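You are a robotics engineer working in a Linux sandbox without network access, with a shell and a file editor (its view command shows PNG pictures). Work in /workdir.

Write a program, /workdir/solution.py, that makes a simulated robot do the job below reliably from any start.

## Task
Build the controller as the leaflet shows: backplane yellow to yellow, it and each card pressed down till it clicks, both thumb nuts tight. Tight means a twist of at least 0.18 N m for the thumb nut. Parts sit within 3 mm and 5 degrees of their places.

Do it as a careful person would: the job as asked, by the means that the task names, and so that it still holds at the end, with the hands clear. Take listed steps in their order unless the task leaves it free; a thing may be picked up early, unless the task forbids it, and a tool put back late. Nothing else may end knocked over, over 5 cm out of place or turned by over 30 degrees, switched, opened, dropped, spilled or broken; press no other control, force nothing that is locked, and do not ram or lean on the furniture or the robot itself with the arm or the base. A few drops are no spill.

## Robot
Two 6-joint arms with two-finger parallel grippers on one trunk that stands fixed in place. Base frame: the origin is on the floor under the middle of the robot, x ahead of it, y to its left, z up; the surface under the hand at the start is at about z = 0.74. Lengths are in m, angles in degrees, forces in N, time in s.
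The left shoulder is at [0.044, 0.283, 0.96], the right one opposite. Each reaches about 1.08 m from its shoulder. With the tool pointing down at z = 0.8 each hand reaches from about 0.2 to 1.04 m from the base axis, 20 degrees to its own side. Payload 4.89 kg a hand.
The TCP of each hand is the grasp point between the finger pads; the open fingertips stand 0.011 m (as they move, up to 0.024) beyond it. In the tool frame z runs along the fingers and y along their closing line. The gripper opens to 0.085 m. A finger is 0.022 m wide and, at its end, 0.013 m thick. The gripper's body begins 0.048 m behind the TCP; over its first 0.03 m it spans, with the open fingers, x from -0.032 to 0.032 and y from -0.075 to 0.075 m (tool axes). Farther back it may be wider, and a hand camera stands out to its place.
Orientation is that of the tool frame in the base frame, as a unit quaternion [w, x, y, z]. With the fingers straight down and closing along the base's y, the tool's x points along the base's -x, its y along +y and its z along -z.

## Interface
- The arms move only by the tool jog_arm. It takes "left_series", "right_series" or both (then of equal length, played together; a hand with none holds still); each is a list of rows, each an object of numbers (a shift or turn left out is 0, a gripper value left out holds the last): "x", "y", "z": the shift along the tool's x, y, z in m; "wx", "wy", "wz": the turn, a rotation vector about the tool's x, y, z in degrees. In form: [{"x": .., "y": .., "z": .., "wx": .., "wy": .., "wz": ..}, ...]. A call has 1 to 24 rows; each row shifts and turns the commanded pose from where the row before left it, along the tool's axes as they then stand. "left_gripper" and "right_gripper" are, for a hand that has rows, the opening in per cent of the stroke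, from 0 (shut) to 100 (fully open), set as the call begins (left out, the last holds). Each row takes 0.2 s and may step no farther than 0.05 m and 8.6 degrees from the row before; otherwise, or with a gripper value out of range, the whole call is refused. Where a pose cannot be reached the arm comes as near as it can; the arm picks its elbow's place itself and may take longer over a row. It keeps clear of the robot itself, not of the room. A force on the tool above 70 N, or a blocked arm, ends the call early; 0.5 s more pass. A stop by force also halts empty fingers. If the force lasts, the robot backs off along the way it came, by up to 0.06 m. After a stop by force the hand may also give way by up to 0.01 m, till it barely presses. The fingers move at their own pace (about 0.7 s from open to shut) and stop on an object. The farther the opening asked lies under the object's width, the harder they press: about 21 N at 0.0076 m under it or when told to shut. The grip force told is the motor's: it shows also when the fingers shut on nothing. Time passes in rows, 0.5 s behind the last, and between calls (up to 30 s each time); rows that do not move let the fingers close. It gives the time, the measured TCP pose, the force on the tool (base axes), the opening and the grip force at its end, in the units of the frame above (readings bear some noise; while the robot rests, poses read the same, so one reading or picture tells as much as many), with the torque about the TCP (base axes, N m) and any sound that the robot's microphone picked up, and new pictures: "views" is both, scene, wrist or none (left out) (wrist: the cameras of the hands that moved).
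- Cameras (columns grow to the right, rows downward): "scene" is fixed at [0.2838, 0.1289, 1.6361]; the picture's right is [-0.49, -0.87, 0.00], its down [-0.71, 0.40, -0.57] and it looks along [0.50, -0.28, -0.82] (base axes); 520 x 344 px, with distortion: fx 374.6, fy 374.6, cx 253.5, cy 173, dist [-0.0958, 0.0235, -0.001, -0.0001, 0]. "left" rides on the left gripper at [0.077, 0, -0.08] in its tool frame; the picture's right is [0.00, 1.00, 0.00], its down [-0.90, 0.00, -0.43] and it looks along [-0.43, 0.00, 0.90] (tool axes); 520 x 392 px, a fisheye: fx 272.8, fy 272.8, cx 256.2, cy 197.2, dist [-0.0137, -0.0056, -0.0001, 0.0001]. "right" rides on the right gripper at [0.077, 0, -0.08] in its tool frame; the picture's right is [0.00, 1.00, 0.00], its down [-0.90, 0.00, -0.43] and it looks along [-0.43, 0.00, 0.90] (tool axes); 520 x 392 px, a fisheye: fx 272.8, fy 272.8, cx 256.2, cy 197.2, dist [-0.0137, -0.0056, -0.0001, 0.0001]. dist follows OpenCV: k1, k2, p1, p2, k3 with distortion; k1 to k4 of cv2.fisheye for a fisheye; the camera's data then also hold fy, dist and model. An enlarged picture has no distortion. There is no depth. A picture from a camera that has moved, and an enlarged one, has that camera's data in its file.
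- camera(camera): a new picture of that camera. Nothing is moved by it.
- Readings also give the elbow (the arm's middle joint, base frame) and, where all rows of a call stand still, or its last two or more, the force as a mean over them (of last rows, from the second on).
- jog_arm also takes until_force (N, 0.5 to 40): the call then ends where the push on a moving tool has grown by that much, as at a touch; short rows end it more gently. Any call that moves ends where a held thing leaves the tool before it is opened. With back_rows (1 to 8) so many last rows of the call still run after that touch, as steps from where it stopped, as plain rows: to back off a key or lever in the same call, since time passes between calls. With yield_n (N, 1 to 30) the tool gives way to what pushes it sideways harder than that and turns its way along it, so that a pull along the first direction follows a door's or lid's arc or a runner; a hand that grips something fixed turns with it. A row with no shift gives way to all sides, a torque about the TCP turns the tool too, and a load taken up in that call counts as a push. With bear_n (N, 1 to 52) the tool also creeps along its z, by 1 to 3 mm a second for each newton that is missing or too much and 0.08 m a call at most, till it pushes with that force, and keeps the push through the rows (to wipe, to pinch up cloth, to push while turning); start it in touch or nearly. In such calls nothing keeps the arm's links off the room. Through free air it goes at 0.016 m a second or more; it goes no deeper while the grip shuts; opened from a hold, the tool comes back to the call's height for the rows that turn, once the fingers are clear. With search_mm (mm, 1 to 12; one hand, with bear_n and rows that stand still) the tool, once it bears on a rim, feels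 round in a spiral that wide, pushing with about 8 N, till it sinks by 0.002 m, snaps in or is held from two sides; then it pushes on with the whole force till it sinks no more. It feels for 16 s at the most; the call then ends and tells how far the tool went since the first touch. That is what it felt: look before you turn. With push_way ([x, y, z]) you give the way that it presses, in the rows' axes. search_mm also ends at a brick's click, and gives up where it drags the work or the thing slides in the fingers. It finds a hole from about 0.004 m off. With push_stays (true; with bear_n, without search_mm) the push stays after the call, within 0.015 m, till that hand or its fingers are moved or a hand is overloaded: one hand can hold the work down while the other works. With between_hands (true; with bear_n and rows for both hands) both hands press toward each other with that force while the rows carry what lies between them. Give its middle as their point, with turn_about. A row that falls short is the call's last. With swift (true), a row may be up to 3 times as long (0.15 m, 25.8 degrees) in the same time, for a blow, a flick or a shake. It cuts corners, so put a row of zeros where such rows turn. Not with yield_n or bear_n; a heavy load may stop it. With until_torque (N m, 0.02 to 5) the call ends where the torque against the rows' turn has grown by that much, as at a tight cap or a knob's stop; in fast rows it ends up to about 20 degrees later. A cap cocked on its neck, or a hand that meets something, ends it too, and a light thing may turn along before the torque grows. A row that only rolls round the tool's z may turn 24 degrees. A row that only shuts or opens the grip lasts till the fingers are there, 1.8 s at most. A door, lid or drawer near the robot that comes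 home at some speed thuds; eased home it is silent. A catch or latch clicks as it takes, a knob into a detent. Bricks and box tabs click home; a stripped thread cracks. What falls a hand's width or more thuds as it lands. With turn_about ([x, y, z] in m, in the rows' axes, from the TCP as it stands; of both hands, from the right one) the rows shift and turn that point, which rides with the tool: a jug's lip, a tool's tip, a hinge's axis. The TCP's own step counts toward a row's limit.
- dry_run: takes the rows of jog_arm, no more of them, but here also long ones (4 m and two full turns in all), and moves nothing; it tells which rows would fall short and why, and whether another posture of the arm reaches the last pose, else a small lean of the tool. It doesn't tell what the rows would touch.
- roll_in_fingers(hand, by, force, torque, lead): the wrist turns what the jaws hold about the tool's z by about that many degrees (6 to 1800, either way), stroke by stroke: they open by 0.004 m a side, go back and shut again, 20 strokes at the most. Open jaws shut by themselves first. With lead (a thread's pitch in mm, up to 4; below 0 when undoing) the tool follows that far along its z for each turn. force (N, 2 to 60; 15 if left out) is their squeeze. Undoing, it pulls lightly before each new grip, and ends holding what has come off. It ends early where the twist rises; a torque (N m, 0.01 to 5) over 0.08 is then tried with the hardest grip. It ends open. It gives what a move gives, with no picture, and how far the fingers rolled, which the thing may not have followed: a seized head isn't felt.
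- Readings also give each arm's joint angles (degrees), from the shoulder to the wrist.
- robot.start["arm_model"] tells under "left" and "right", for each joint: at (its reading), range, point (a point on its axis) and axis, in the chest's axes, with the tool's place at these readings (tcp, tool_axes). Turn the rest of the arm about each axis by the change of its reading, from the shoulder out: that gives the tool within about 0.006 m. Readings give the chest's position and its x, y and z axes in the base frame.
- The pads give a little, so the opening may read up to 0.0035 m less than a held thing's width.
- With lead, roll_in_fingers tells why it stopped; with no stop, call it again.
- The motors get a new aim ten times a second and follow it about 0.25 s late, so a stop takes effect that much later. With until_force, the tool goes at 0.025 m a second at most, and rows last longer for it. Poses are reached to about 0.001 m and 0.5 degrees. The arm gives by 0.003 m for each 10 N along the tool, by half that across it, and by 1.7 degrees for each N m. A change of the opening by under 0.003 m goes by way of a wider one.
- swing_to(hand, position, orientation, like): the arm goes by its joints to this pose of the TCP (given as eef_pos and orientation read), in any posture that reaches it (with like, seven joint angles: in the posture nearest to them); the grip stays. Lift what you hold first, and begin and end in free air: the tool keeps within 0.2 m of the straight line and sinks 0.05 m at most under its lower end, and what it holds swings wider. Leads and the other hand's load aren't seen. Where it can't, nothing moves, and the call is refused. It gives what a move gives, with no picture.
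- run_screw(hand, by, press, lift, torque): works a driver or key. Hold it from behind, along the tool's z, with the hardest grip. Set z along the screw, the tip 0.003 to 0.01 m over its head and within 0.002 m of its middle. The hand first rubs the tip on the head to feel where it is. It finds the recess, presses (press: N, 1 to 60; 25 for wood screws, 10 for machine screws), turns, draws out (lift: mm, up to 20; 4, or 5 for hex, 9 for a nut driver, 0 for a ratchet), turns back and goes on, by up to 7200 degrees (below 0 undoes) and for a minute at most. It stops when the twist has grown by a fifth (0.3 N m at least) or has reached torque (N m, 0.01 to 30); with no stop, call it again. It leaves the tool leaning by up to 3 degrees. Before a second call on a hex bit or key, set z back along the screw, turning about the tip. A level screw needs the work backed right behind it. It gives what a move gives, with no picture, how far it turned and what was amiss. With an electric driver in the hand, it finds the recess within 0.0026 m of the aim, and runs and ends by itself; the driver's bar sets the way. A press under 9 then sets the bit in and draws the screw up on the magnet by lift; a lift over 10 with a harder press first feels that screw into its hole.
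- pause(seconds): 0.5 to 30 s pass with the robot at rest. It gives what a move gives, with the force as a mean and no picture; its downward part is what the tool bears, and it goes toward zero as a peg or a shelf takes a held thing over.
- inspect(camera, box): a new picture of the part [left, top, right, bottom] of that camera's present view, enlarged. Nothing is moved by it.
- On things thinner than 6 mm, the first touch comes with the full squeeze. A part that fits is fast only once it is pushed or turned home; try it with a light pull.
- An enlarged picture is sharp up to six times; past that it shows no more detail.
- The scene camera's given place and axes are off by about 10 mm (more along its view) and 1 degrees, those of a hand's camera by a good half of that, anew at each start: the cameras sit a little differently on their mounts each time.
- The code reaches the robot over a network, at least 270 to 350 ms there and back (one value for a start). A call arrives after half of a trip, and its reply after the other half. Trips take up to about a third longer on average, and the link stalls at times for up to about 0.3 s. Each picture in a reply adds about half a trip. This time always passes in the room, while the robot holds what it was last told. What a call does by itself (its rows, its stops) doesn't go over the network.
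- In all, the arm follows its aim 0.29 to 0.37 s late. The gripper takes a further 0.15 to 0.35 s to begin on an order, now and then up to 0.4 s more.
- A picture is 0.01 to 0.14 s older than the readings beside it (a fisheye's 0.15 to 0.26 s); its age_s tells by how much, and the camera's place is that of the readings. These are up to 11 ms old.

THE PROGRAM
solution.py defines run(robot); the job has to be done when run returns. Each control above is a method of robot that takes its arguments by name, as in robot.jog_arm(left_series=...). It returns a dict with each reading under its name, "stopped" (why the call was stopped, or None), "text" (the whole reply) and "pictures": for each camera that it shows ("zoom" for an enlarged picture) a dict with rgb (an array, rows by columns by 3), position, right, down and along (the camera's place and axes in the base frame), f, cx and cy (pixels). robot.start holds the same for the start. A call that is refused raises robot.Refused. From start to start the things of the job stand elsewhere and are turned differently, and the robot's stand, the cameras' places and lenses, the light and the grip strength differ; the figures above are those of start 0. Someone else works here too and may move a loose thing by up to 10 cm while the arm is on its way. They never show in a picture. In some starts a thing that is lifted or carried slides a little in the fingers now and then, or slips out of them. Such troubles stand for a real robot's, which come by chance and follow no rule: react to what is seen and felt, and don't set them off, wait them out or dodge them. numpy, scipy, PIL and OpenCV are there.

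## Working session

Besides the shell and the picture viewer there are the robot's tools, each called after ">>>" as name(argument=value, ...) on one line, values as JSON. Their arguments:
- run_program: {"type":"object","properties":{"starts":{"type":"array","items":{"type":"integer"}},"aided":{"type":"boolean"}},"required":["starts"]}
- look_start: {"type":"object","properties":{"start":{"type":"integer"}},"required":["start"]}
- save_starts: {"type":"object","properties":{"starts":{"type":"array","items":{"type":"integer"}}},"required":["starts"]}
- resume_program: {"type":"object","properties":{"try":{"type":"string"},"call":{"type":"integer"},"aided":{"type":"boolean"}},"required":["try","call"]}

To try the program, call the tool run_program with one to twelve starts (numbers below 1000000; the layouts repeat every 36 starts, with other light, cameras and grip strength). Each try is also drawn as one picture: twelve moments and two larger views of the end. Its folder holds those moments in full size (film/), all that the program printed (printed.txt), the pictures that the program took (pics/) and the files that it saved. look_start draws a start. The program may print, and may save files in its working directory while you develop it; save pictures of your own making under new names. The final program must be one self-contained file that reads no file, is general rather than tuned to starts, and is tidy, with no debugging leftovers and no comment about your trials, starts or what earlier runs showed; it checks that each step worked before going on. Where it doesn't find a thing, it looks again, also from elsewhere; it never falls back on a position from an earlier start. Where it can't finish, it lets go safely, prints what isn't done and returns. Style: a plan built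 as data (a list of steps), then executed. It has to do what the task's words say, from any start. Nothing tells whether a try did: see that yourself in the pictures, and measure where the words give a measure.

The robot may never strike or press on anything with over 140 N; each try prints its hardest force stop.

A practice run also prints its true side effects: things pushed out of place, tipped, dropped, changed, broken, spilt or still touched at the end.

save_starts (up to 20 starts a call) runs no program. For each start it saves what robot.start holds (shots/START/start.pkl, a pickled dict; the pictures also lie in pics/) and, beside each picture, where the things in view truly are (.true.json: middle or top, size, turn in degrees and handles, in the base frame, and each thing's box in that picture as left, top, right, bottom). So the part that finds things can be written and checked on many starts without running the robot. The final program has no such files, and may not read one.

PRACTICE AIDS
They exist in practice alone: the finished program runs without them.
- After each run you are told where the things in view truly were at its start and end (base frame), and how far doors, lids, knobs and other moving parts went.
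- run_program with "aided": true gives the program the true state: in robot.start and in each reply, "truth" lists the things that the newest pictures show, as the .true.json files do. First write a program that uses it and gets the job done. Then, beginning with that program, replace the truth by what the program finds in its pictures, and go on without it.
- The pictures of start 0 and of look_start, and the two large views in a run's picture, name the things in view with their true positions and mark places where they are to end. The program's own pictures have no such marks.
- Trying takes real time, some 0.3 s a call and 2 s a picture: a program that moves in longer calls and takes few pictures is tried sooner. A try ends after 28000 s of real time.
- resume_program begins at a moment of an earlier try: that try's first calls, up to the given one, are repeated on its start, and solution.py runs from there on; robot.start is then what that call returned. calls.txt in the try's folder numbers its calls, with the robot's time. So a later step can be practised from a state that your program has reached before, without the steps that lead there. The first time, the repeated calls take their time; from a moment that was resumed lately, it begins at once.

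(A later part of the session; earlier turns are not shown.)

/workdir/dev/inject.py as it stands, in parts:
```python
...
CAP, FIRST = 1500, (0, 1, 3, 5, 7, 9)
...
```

```bash
cd /workdir
python3 dev/sum.py 029 | sed 's/>> Not done.*//; s/\[slip\] //g'
```

```text
029_start15 lay-nut WINDOW 1 26s 
   DROP@v7 <v17 ok e2 t179/180> lay-nut <v28 ok e1 t91/90> NONE bac NONE red NONE blu 
   DROP@v37 <v47 ok e1 t89/89> lay-blue <v58 ok e0 t89/89> lay-blue <v69 ok e0 t88/89> park-blue NONE blu NONE whi 
   DROP@v77 <v87 no e1 t47/47> <v92 no e67 t69/47> <v97 no e33 t90/47> strays <v111 ok e396 t90/47> NONE NONE >> Stopped: the next part is out of reach. 1057s 
029_start17 lay-bar WINDOW 0 26s 
   DROP@v7 <v17 ok e1 t0/0> lay-nut 
   DROP@v19 <v29 ok e1 t0/0> lay-bar bac 
   DROP@v33 <v43 ok e0 t0/0> bac red blu whi gre gre yel fil 
   DROP@v67 <v77 ok e1 t90/90> fil* fan 
   DROP@v83 <v93 ok e2 t0/0 cage> bar nut CAPPED 1514s
029_start19 drag-cage WINDOW 3 25s lay-nut 
   DROP@v10 <v20 ok e1 t0/0> lay-nut bac [backplane lay elsewhere] bac red ^ ^ blu whi 
   DROP@v40 <v50 ok e1 t71/71> NONE drag-cage <v63 no e193 t134/90> <v68 no e176 t41/90> <v73 no e152 t109/90> strays <v87 no e439 t140/90> <v92 no e443 t142/90> <v97 no e453 t12/90> <v107 no e186 t102/90> <v112 no e199 t109/90> <v117 no e240 t37/90> <v127 no e422 t117/90> <v132 no e394 t128/90> <v137 no e415 t92/90> strays <v152 no e275 t107/90> <v157 ok e189 t89/90> NONE NONE >> Stopped: the next part is out of reach. 1258s 
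029_start22 lay-nut WINDOW 5 26s bac red blu whi gre gre yel fil 
   DROP@v33 <v43 ok e1 t68/68> park-filter ^ ^ fil ^ fan bar 
   DROP@v58 <v68 ok e2 t5/0> lay-bar bar nut nut >> The controller is built. 1436s
029_start24 lay-nut WINDOW 7 27s bac red <v23 ok e1 t0/2 rack> red blu <v38 ok e2 t0/2 rack> blu whi gre gre yel <v63 ok e1 t0/2 rack> yel fil 
   DROP@v68 <v78 ok e1 t91/90> NONE NONE >> Stopped: the next part is out of reach. 952s 
029_start25 rake-bar lay-nut WINDOW 1 83s <v20 no e10 t84/180> strays <v34 ok e1 t0/180> lay-nut [nut lay elsewhere] lay-nut bac red 
   DROP@v46 <v56 no e?> <v61 no e?> <v66 no e?> strays <v80 ok e?> park-red red ^ blu 
   DROP@v88 <v98 ok e?> lay-blue <v109 ok e?> lay-blue <v120 ok e?> lay-blue <v131 ok e?> lay-blue <v142 ok e?> lay-blue <v153 ok e?> lay-blue CAPPED 1502s
029_start26 lay-nut WINDOW 7 26s lay-nut bac red <v25 ok e1 t0/2 rack> red blu whi gre gre yel fil 
   DROP@v45 <v55 ok e1 t48/49> fil* <v66 ok e1 t34/35> fil* fan 
   DROP@v71 <v81 ok e1 t15/15> fan* bar nut nut 
   DROP@v92 <v102 ok e2 t0/180> nut [nut lay elsewhere] nut [nut lay elsewhere] nut [nut lay elsewhere] nut [nut lay elsewhere] nut CAPPED 1502s
029_start27 lay-nut WINDOW 3 27s bac red blu whi 
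   DROP@v19 <v29 ok e2 t41/41> lay-white <v40 ok e1 t89/89> whi* [fingers missed white] <v51 ok e3 t88/89> lay-white <v62 ok e1 t88/89> park-white whi gre gre 
   DROP@v72 <v82 ok e2 t105/104> lay-green <v93 ok e2 t89/89> lay-green <v104 ok e1 t87/89> lay-green <v115 ok e1 t88/89> lay-green <v126 ok e2 t89/89> lay-green <v137 ok e1 t89/89> lay-green CAPPED 1500s
029_start29 lay-nut WINDOW 3 27s 
   DROP@v7 <v17 ok e1 t6/0> lay-nut bac <v30 ok e1 t0/0> bac red <v46 ok e1 t0/2 rack> red blu whi gre 
   DROP@v57 <v67 no e13 t91/1> <v72 no e33 t50/1> <v77 no e25 t119/1> strays <v91 ok e1 t89/89> gre* ^ [green is not in its seat] <v104 ok e1 t19/19> gre* gre 
   DROP@v108 <v118 ok e1 t92/91> NONE drag-cage <v131 ok e1 t92/91> lay-green <v142 ok e0 t87/89> lay-green CAPPED 1528s
029_start31 lay-backplane WINDOW 5 27s rake-bar bac <v22 ok e2 t31/31> bac* red blu whi gre gre 
   DROP@v39 <v49 ok e2 t89/89> NONE drag-cage <v62 ok e1 t89/89> NONE drag-cage <v75 ok e0 t89/89> lay-green <v86 ok e1 t89/89> gre* ^ [green is not in its seat] <v99 ok e2 t19/20> gre* yel 
   DROP@v103 <v113 ok e1 t102/102> NONE NONE >> Stopped: the next part is out of reach. 1330s 
029_start32 drag-cage WINDOW 3 26s lay-backplane rake-bar lay-nut bac red blu whi 
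   DROP@v28 <v38 ok e0 t90/90> NONE drag-cage <v51 ok e1 t88/89> NONE drag-cage <v64 ok e1 t89/89> whi* gre 
   DROP@v68 <v78 ok e1 t38/38> NONE NONE >> Stopped: the next part is out of reach. 903s 
029_start33 lay-bar WINDOW 3 26s 
   DROP@v7 <v17 ok e1 t0/0> lay-nut [nut lay elsewhere] lay-nut 
   DROP@v23 <v33 ok e1 t0/0> lay-bar lay-nut bac red blu whi 
   DROP@v49 <v59 ok e2 t90/90> NONE drag-cage <v72 ok e2 t91/90> lay-white <v83 ok e1 t89/89> whi* [white is not in its seat] <v95 ok e2 t19/20> whi* gre 
   DROP@v99 <v109 ok e5 t0/1> NONE NONE >> Stopped: the next part is out of reach. 1142s 
```

```bash
cd /workdir; ls; wc -l src/*.py; ls runs | tail -30
```

```text
dev
pics
runs
shots
solution.py
src
start0
tools
v
   123 src/a_geometry.py
   182 src/b_shapes.py
   188 src/c_arm.py
   339 src/d_fitting.py
   148 src/d_fitting2.py
   117 src/e_planning.py
   109 src/f_plan.py
   205 src/g_bench.py
   226 src/g_planner.py
   420 src/h_job.py
    12 src/z_run.py
  2069 total
025_start5
025_start6
025_start8
025_start9
026_start14
026_start16
027_start0
027_start1
027_start11
027_start3
027_start5
027_start6
027_start7
027_start9
028_start0
028_start12
028_start3
028_start7
029_start15
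029_start17
029_start19
029_start22
029_start24
029_start25
029_start26
029_start27
029_start29
029_start31
029_start32
029_start33
```

```bash
cd /workdir; cat src/a_geometry.py src/b_shapes.py src/c_arm.py
```

```text
"""Builds the controller of the leaflet: backplane, six cards, filter, fan, bar and two thumb nuts.

Lengths are in mm and angles in degrees; poses are 4 x 4 matrices. Parts are found by fitting
their edges to the pictures of the hand cameras, which are first calibrated on the fingers.
"""
import collections
import contextlib
import functools
import itertools
import re
from dataclasses import dataclass, replace

import cv2
import numpy as np
from numpy.linalg import inv
from scipy.ndimage import median_filter, minimum_filter
from scipy.optimize import linear_sum_assignment
from scipy.spatial.transform import Rotation

TABLE = 740.0
SIDES = ("right", "left")


class Trouble(Exception):
    """A step did not go as it should."""


class Stuck(Exception):
    """The job cannot go on."""


# ---------------------------------------------------------------- poses

def pose(x=0.0, y=0.0, z=0.0, yaw=0.0):
    c, s = np.cos(np.radians(yaw)), np.sin(np.radians(yaw))
    return np.array([[c, -s, 0, x], [s, c, 0, y], [0, 0, 1, z], [0, 0, 0, 1.0]])


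def turn(x=0.0, y=0.0, z=0.0):
    """The pose of a rotation vector."""
    T = np.eye(4)
    T[:3, :3] = cv2.Rodrigues(np.radians([float(x), float(y), float(z)]))[0]
    return T


def twist(v):
    """The pose of a shift and a rotation vector."""
    T = turn(*v[3:])
    T[:3, 3] = v[:3]
    return T


def untwist(T):
    return np.r_[T[:3, 3], Rotation.from_matrix(T[:3, :3]).as_rotvec(degrees=True)]


def placed(points):
    """The poses that stand at these points."""
    T = np.tile(np.eye(4), points.shape[:-1] + (1, 1))
    T[..., :3, 3] = points
    return T


def apply(T, points):
    return np.asarray(points, float) @ T[:3, :3].T + T[:3, 3]


def nudged(T, v):
    """T shifted and turned about its own origin, along the base's axes."""
    out = turn(*v[3:]) @ T
    out[:3, 3] = T[:3, 3] + v[:3]
    return out


def offset(A, B):
    """The nudge that takes A to B."""
    spin = Rotation.from_matrix(B[:3, :3] @ A[:3, :3].T).as_rotvec(degrees=True)
    return np.r_[B[:3, 3] - A[:3, 3], spin]


def raised(T, height):
    return pose(z=height) @ T


def backed(T, way):
    """A tool pose drawn back along the fingers."""
    return T @ pose(z=-way)


def on_table(T):
    return pose(*T[:2, 3], TABLE, yaw_of(T))


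def yaw_of(T):
    return np.degrees(np.arctan2(T[1, 0], T[0, 0]))


def tilt_of(T):
    return np.degrees(np.arccos(np.clip(T[..., 2, 2], -1, 1)))


def rotation_between(a, b):
    """The rotation vector that turns one direction into another."""
    axis = np.cross(a, b)
    return axis / norm(axis) * np.degrees(np.arctan2(norm(axis), np.dot(a, b))) if norm(axis) > 1e-9 else np.array(
        [180.0 * (np.dot(a, b) < 0), 0, 0])


def wrap(angle):
    return (angle + 180) % 360 - 180


def norm(v):
    return float(np.linalg.norm(v))


def lengths(vectors):
    return np.linalg.norm(vectors, axis=-1)


DOWN = np.diag([-1.0, 1, -1, 1])
PAD_MIDDLE = pose(z=15)
MOUNT = pose(77, 0, -80) @ turn(y=-25.5) @ pose(yaw=90)


# ---------------------------------------------------------------- shapes

def box(x, y, z):
    """A box from three ranges; a single number stands for a range to both sides."""
    return np.array([np.sort([-r, r] if np.isscalar(r) else r) for r in (x, y, z)], float).T


def mirrored(axis, *boxes):
    flip = np.where(np.arange(3) == "xy".index(axis), -1, 1)
    return [*boxes, *(np.sort(b * flip, axis=0) for b in boxes)]


def shifted(boxes, xs):
    return [b + [x, 0, 0] for x in xs for b in boxes]


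def ring(x, z, radius, count=12):
    angles = np.linspace(0, 2 * np.pi, count + 1)
    points = np.c_[x + radius * np.cos(angles), radius * np.sin(angles), np.full(count + 1, z)]
    return list(zip(points, points[1:]))


def corners(b):
    return np.array(list(itertools.product(*b.T)))


def outline(boxes):
    return [(c[i], c[i | bit]) for c in map(corners, boxes) for i in range(8) for bit in (1, 2, 4) if not i & bit]


def dotted(lines, spacing):
    """The lines cut into short pieces."""
    pieces = []
    for a, b in np.array(lines, float):
        count = max(1, round(norm(b - a) / spacing))
        pieces += [a + np.outer([k + 0.12, k + 0.88], b - a) / count for k in range(count)]
    return np.array(pieces)


def hidden(points, eye, boxes):
    """Which of the points the boxes hide from the eye."""
    rays = (eye - points).T
    rays = 1 / np.where(np.abs(rays) < 1e-9, 1e-9, rays)[:, None]
    low, high = ((boxes[:, k].T[..., None] + inset - points.T[:, None]) * rays for k, inset in ((0, 0.15), (1, -0.15)))
    enter, leave = np.minimum(low, high).max(0), np.maximum(low, high).min(0)
    return ((enter < leave) & (leave > 0) & (enter < 1)).any(0)


def spots(xs, ys, z):
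    return [(x, y, z) for x in xs for y in ys]


class Shape:
    """Solid boxes, and the pieces of edge and coloured spots by which they are recognised."""

    def __init__(self, boxes, lines=None, spacing=8.0, **colours):
        self.boxes = np.array(boxes)
        self.pieces = dotted(outline(boxes) if lines is None else lines, spacing)
        self.colours = {colour: np.array(points, float) for colour, points in colours.items()}
        self.bounds = np.array([self.boxes[:, 0].min(0), self.boxes[:, 1].max(0)])
        self.middle = self.bounds.mean(0)

    def holding(self, part, slot, *colours):
        """This shape with a part that stands in one of its slots."""
        shift = [slot, 0, HOLDER_FLOOR]
        both = Shape(np.r_[self.boxes, part.boxes + shift], **self.colours,
                     **{colour: part.colours[colour] + shift for colour in colours})
        both.pieces = np.r_[self.pieces, part.pieces + shift]
        return both


@dataclass(eq=False)
class Thing:
    """A thing in the room. Its pose is given in the frame of the arm or thing that holds it, else in the base's."""
    name: str
    shape: Shape
    pose: np.ndarray = None
    holder: object = None
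    step: object = None

    @property
    def place(self):
        return self.holder.place @ self.pose if self.holder else self.pose

    @property
    def pivot(self):
        """The frame, given in its own, along and about which it may be out of place."""
        return inv(self.pose) @ PAD_MIDDLE if isinstance(self.holder, Arm) else pose(*self.shape.middle)

    def twisted(self, v):
        return self.pose @ self.pivot @ twist(v) @ inv(self.pivot)

    def hand_to(self, holder):
        self.pose, self.holder = inv(holder.place) @ self.place if holder else self.place, holder


# Each part's origin is the middle of its underside. In the finished controller all parts lie as
# the cage does: x along it, away from its yellow end.
CARD_SLOTS = (-98, -70, -42, -14, 14, 42)
FAN_SLOT, FILTER_SLOT, STUD = 78, 104, 124
RACK_SLOTS, STAND_SLOTS, HOLDER_FLOOR = (-85, -51, -17, 17, 51, 85), (25, -25), 5


def cage_shape():
    frame = [box(130, 58, (0.5, 6.5)), *mirrored("y", box(130, (54, 58), (45.3, 57))),
             *mirrored("x", box((118.3, 130), 54, (6.5, 57)), box((118.3, 130), 10.7, (57, 101.3))),
             *shifted(mirrored("y", box(4.6, (46.4, 53.8), (6.5, 58.2))), CARD_SLOTS + (FAN_SLOT, FILTER_SLOT)),
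             box((-116.8, -113), 45, (6.5, 12)), box((56, 60), 45, (6.5, 12)),
             *mirrored("y", box((-113, 56), (41.1, 45), (6.5, 12)))]
    marks = [((x + side, -58, 57), (x + side, -54, 57)) for x in CARD_SLOTS for side in (-9, 9)]
    return Shape(frame + shifted([box(3, 3, (101, 118))], (-STUD, STUD)), outline(frame) + marks,
                 yellow=spots([-124], [-45, -35, -25, 25, 35, 45], 57))


def holder_shape(length, slots):
    guides = shifted(mirrored("y", box(4.8, (46, 53.8), (4.2, 39))), slots)
    return Shape([box(length, 56, (0, 4.2)), *mirrored("y", box(11.4, (56, 77.3), (0, 2))), *guides],
                 dark=spots([5 - length, 0, length - 5], [-45, -20, 20, 45], 4.2), white=spots([-7, 7], [-72, 72], 2))


def card_shape(colour, parts_depth):
    board, handle = box(0.9, 49.8, (8.5, 73)), box(5.8, 23.6, (69.7, 86.6))
    tab, parts = box(0.9, (-35, 22.5), (0, 8.5)), box((0.9, parts_depth), 33, (17, 56))
    coloured = (spots([0], [-16, -8, 0, 8, 16], 86.6) + spots([-5.8], [-12, -6, 0, 6, 12], 80)
                + spots([-0.9, 0.9], [-42, 42], 30) + spots([-0.9, 0.9], [-42, 42], 64))
    return Shape([handle, board, tab, parts], outline([handle, board]), 5.0, **{colour: coloured})


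def cassette_shape(thickness, colour):
    handle, body = box(min(thickness, 5.9), 23.5, (79.2, 93.4)), box(thickness, 43.8, (0, 79.2))
    coloured = (spots([0], [-16, 0, 16], 93.4) + spots([0], [-35, 35], 79.2)
                + spots([-thickness, thickness], [-40, 40], 10) + spots([-thickness, thickness], [-40, 40], 55))
    return Shape([handle, body, *mirrored("y", box(0.8, (43.8, 50), (2, 69.5)))], spacing=5.0, **{colour: coloured})


def backplane_shape():
    solid = [box(83.8, 41, (0, 1.6)), *shifted([box(5.3, (-38.4, 26.4), (1.6, 11.2))], range(-70, 71, 28))]
    slots = [((x + side, -34, 11.2), (x + side, 22, 11.2)) for x in range(-70, 71, 28) for side in (-1.5, 1.5)]
    return Shape(solid, outline(solid) + slots, yellow=spots([-80], range(-30, 31, 15), 1.6),
                 green=spots(range(-56, 57, 28), [-25, 0, 35], 1.6))


def bar_shape():
    solid = [box(135, 8.9, (0, 9.7))]
    return Shape(solid, outline(solid) + ring(-STUD, 9.7, 3.9, 8) + ring(STUD, 9.7, 3.9, 8),
                 even=spots(range(-105, 106, 15), [0], 9.7), bare=spots(range(-120, 121, 20), [-26, 26], 0))


def nut_shape():
    wheel = [box(x, y, (5, 13.6)) for x, y in ((12.2, 4.5), (4.5, 12.2), (9.1, 9.1))]
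    rings = [ring(0, z, *size) for z, *size in ((13.6, 13.4, 16), (5, 13.4, 16), (13.6, 3.5, 8), (0, 6.5), (0, 3.5, 8))]
    return Shape(wheel + [box(4.4, 4.4, (0, 5))], sum(rings, []),
                 yellow=[point for z in (13.6, 5) for point, _ in ring(0, z, 9.5, 6)])


def pads_shape():
    """The pads of the open fingers and the rim of the palm, in the tool frame."""
    lines = np.array([((11, 49.2, -26.4), (11, 49.2, 7)), ((11, 44.1, -26.4), (11, 44.1, 7)),
                      ((-11, 42.7, -24.4), (-11, 42.7, 7)), ((-7, 42.7, 11.1), (7, 42.7, 11.1)),
                      ((8.7, 44.2, 10.6), (8.7, 49.2, 10.6)), ((11, 44.5, -26.4), (11, 49.7, -26.4)),
                      ((15, 10, -52.1), (15, 19, -52.1))])
    return Shape([box(1, 1, (-200, -199))], [*lines, *(lines * [1, -1, 1])], 4.0)


CAGE, BACKPLANE, BAR, NUT, PADS = cage_shape(), backplane_shape(), bar_shape(), nut_shape(), pads_shape()
RACK, STAND = holder_shape(102, RACK_SLOTS), holder_shape(50, STAND_SLOTS)
FAN, FILTER = cassette_shape(8.8, "dark"), cassette_shape(3.9, "orange")
CARDS = {colour: card_shape(colour, depth) for colour, depth in dict(red=12, blue=4, white=4, green=4, yellow=11).items()}
LOADED_RACK = functools.reduce(lambda rack, slot: rack.holding(CARDS["blue"], slot), RACK_SLOTS, RACK)
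LOADED_STAND = STAND.holding(FAN, STAND_SLOTS[0]).holding(FILTER, STAND_SLOTS[1], "orange")
FULL_CAGE = Shape([box(130, 58, (0, 60)), box(110, 50, (60, 90)), box(135, 24, (90, 112))])


def hand_in_view(opening):
    """Boxes that cover what the fingers and the palm hide from the hand's own camera."""
    inner, tip = opening / 2 + 0.3, fingertip(opening)
    return np.array(mirrored("y", box(12, (inner, inner + 7.5), (-20, tip + 1)),
                             box(12, (inner + 7, inner + 14), (-20, tip - 4)),
                             box(19, (inner - 0.12 * opening, inner + 42), (-80, tip - 38)))
                    + [box(16, 45, (-80, -51))])


# ---------------------------------------------------------------- arms

SHOULDER = {"left": np.array([60.0, 420, 960]), "right": np.array([60.0, -420, 960])}
UPPER_ARM, FOREARM, WRIST_SIDE, WRIST_LINK, HAND_LENGTH = 425.0, 392.0, 134.0, 100.0, 242.0
STROKE = 85.0


def fingertip(opening):
    """How far the fingertips stand beyond the TCP."""
    return float(np.interp(opening, [0, 15, 26, 38, 51, 68, 85], [24, 24, 23.6, 22.7, 21.1, 17, 10.7]))


@dataclass
class Posture:
    """Where the arm's links lie, with the elbow up, for a pose of the tool or for each of many."""
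    heading: np.ndarray
    spare: np.ndarray
    roll: np.ndarray
    joints: tuple


def posture(side, T):
    inward = 1 if side == "right" else -1
    wrist = T[..., :3, 3] - HAND_LENGTH * T[..., :3, 2]
    away = wrist - SHOULDER[side]
    heading = np.arctan2(away[..., 1], away[..., 0]) - inward * np.arcsin(
        np.minimum(1, WRIST_SIDE / lengths(away[..., :2])))
    across = np.stack([-np.sin(heading), np.cos(heading), 0 * heading], -1)
    link = np.cross(T[..., :3, 2], across)
    link /= np.maximum(lengths(link), 1e-9)[..., None]
    knuckle = wrist - WRIST_LINK * link
    end = knuckle - inward * WRIST_SIDE * across
    span = end - SHOULDER[side]
    reach = lengths(span)[..., None]
    along = np.minimum(UPPER_ARM, (UPPER_ARM ** 2 - FOREARM ** 2 + reach ** 2) / (2 * reach))
    elbow = SHOULDER[side] + (span * along + np.cross(span, across) * np.sqrt(UPPER_ARM ** 2 - along ** 2)) / reach
    roll = np.arctan2(-(link * T[..., :3, 1]).sum(-1), -(link * T[..., :3, 0]).sum(-1))
    spare = np.minimum(UPPER_ARM + FOREARM - reach, reach - 230)[..., 0]
    return Posture(np.degrees(heading), spare, np.degrees(roll), (wrist, knuckle, end, elbow))


def lean_and_yaw(side, T):
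    """A tool pose as a yaw within the wrist's range, and a lean from the vertical that turns with it."""
    lean = rotation_between((0, 0, -1), T[:3, 2])
    yaw = yaw_of(turn(*-lean) @ T @ DOWN)
    arm = posture(side, T)
    near = arm.heading + arm.roll
    return np.r_[apply(pose(yaw=-yaw), lean), near + wrap(yaw - near)]


def between(side, A, B, step):
    """Poses from A to B that never take the wrist through the end of its range."""
    a, b = lean_and_yaw(side, A), lean_and_yaw(side, B)
    count = int(np.ceil(max(norm(B[:3, 3] - A[:3, 3]) / step, norm(b - a) / 7.5, 1e-6)))
    poses = []
    for share in np.arange(1, count + 1) / count:
        v = a + (b - a) * share
        poses.append(pose(*A[:3, 3] + (B[:3, 3] - A[:3, 3]) * share, v[3]) @ turn(*v[:3]) @ DOWN)
    return poses


class Arm:
    """One arm. Its moves are relative, so a Kalman filter keeps track of the commanded pose."""

    READING = np.diag([1.0] * 3 + [0.18 ** 2] * 3)

    def __init__(self, robot, side, sounds):
        self.robot, self.side, self.sounds = robot, side, sounds
        self.reply = robot.start
        self.mount, self.table_colour, self.pinch = MOUNT, None, 0.0
        self.resync()

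    def read(self, name):
        return np.array(self.reply[f"{self.side}_{name}"], float)

    @property
    def place(self):
        return self.T

    @property
    def measured(self):
        w, x, y, z = self.read("orientation")
        T = pose(*self.read("eef_pos") * 1000)
        T[:3, :3] = Rotation.from_quat([x, y, z, w]).as_matrix()
        return T

    @property
    def width(self):
        return float(self.read("width")) * 1000

    @property
    def force(self):
        return self.read("ft_force")

    @property
    def touch(self):
        """A point on the line along which the force on the tool acts."""
        return self.T[:3, 3] + 1000 * np.cross(self.force, self.read("wrist_torque")) / max(1, norm(self.force) ** 2)

    @property
    def dropped(self):
        return self.width < self.pinch / 2

    def resync(self):
        self.T, self.doubt, self.seen_at = self.measured, self.READING.copy(), self.measured

    def advance(self, T):
        x, y, z = np.radians(T[:3, 3] - self.T[:3, 3])
        F = np.eye(6)
        F[:3, 3:] = [[0, z, -y], [-z, 0, x], [y, -x, 0]]
        self.T, self.doubt = T, F @ self.doubt @ F.T + self.READING * 1e-3

    def correct(self, pace):
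        """Takes in the newest reading, if it is a fresh one of an unloaded arm. After a quick move it counts less."""
        if norm(self.force) > 3.5 or norm(offset(self.seen_at, self.measured)) < 8:
            return
        self.seen_at = self.measured
        error = offset(self.T, self.measured)
        if norm(error[:3]) > 5 + pace / 4 or norm(error[3:]) > 1.5:
            return self.resync()
        gain = self.doubt @ inv(self.doubt + self.READING + np.diag([(pace / 12) ** 2] * 3 + [0] * 3))
        self.T, self.doubt = nudged(self.T, gain @ error), self.doubt - gain @ self.doubt

    def listen(self, reply):
        self.sounds.update(re.findall(r"\w+", " ".join(re.findall(r"heard: (.*)", reply["text"]))))
        return reply

    def take(self, reply):
        self.reply = self.listen(reply)
        return reply

    def jog(self, rows, opening=None, **options):
        options[f"{self.side}_series"] = rows
        if opening is not None:
            options[f"{self.side}_gripper"] = float(np.clip(opening / STROKE * 100, 0, 100))
        return self.take(self.robot.jog_arm(**options))

    def follow(self, poses, opening=None, **options):
        """Goes through the poses, one a row. Tells whether it got to the last."""
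        steps = [untwist(inv(A) @ B) for A, B in zip([self.T] + poses, poses)]
        pace = max(norm(v[:3]) + 4 * norm(v[3:]) for v in steps)
        while steps:
            chunk, steps = steps[:24], steps[24:]
            rows = [dict(zip(("x", "y", "z", "wx", "wy", "wz"), map(float, np.r_[v[:3] / 1000, v[3:]])))
                    for v in chunk]
            track = list(itertools.accumulate(map(twist, chunk), np.matmul, initial=self.T))
            reply = self.jog(rows, opening, **options)
            stop = reply["stopped"] or ""
            if self.dropped:
                self.resync()
                raise Trouble("the part slipped out of the fingers")
            if "as was asked" in stop and "row's line" in stop:
                row = int(re.search(r"row (\d+)", stop).group(1))
                self.stop_between(track[max(0, row - 3)], track[row])
                return False
            if stop or "out of reach" in reply["text"]:
                self.resync()
                raise Trouble(f"the {self.side} arm was held up ({stop or 'out of reach'})")
            self.advance(track[-1])
        self.correct(pace)
        return True

    def stop_between(self, A, B):
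        way = offset(A, B)
        length = norm(way[:3])
        if length < 0.1:
            return self.resync()
        line = np.r_[way[:3] / length, 0, 0, 0]
        self.advance(nudged(A, way * (offset(A, self.measured) @ line) / length))
        self.doubt += np.outer(line, line) * 1.0

    def move(self, *targets, step=48.0, angle=8.4, rest=1, opening=None, **options):
        poses = [self.T]
        for target in targets:
            start, way = poses[-1], offset(poses[-1], target)
            count = int(np.ceil(max(norm(way[:3]) / step, norm(way[3:]) / angle, 1e-6)))
            poses += [nudged(start, way * k / count) for k in range(1, count + 1)]
        return self.follow(poses[1:] + [poses[-1]] * rest, opening, **options)

    def feel(self, target, force, step, rest=0):
        """Moves slowly toward the target. Tells whether it met something on the way."""
        return not self.move(target, step=step, angle=2.0, rest=rest, until_force=force)

    def grip(self, opening):
        self.pinch = 0.0
        self.jog([{"x": 0.0}] * 2, opening)
```

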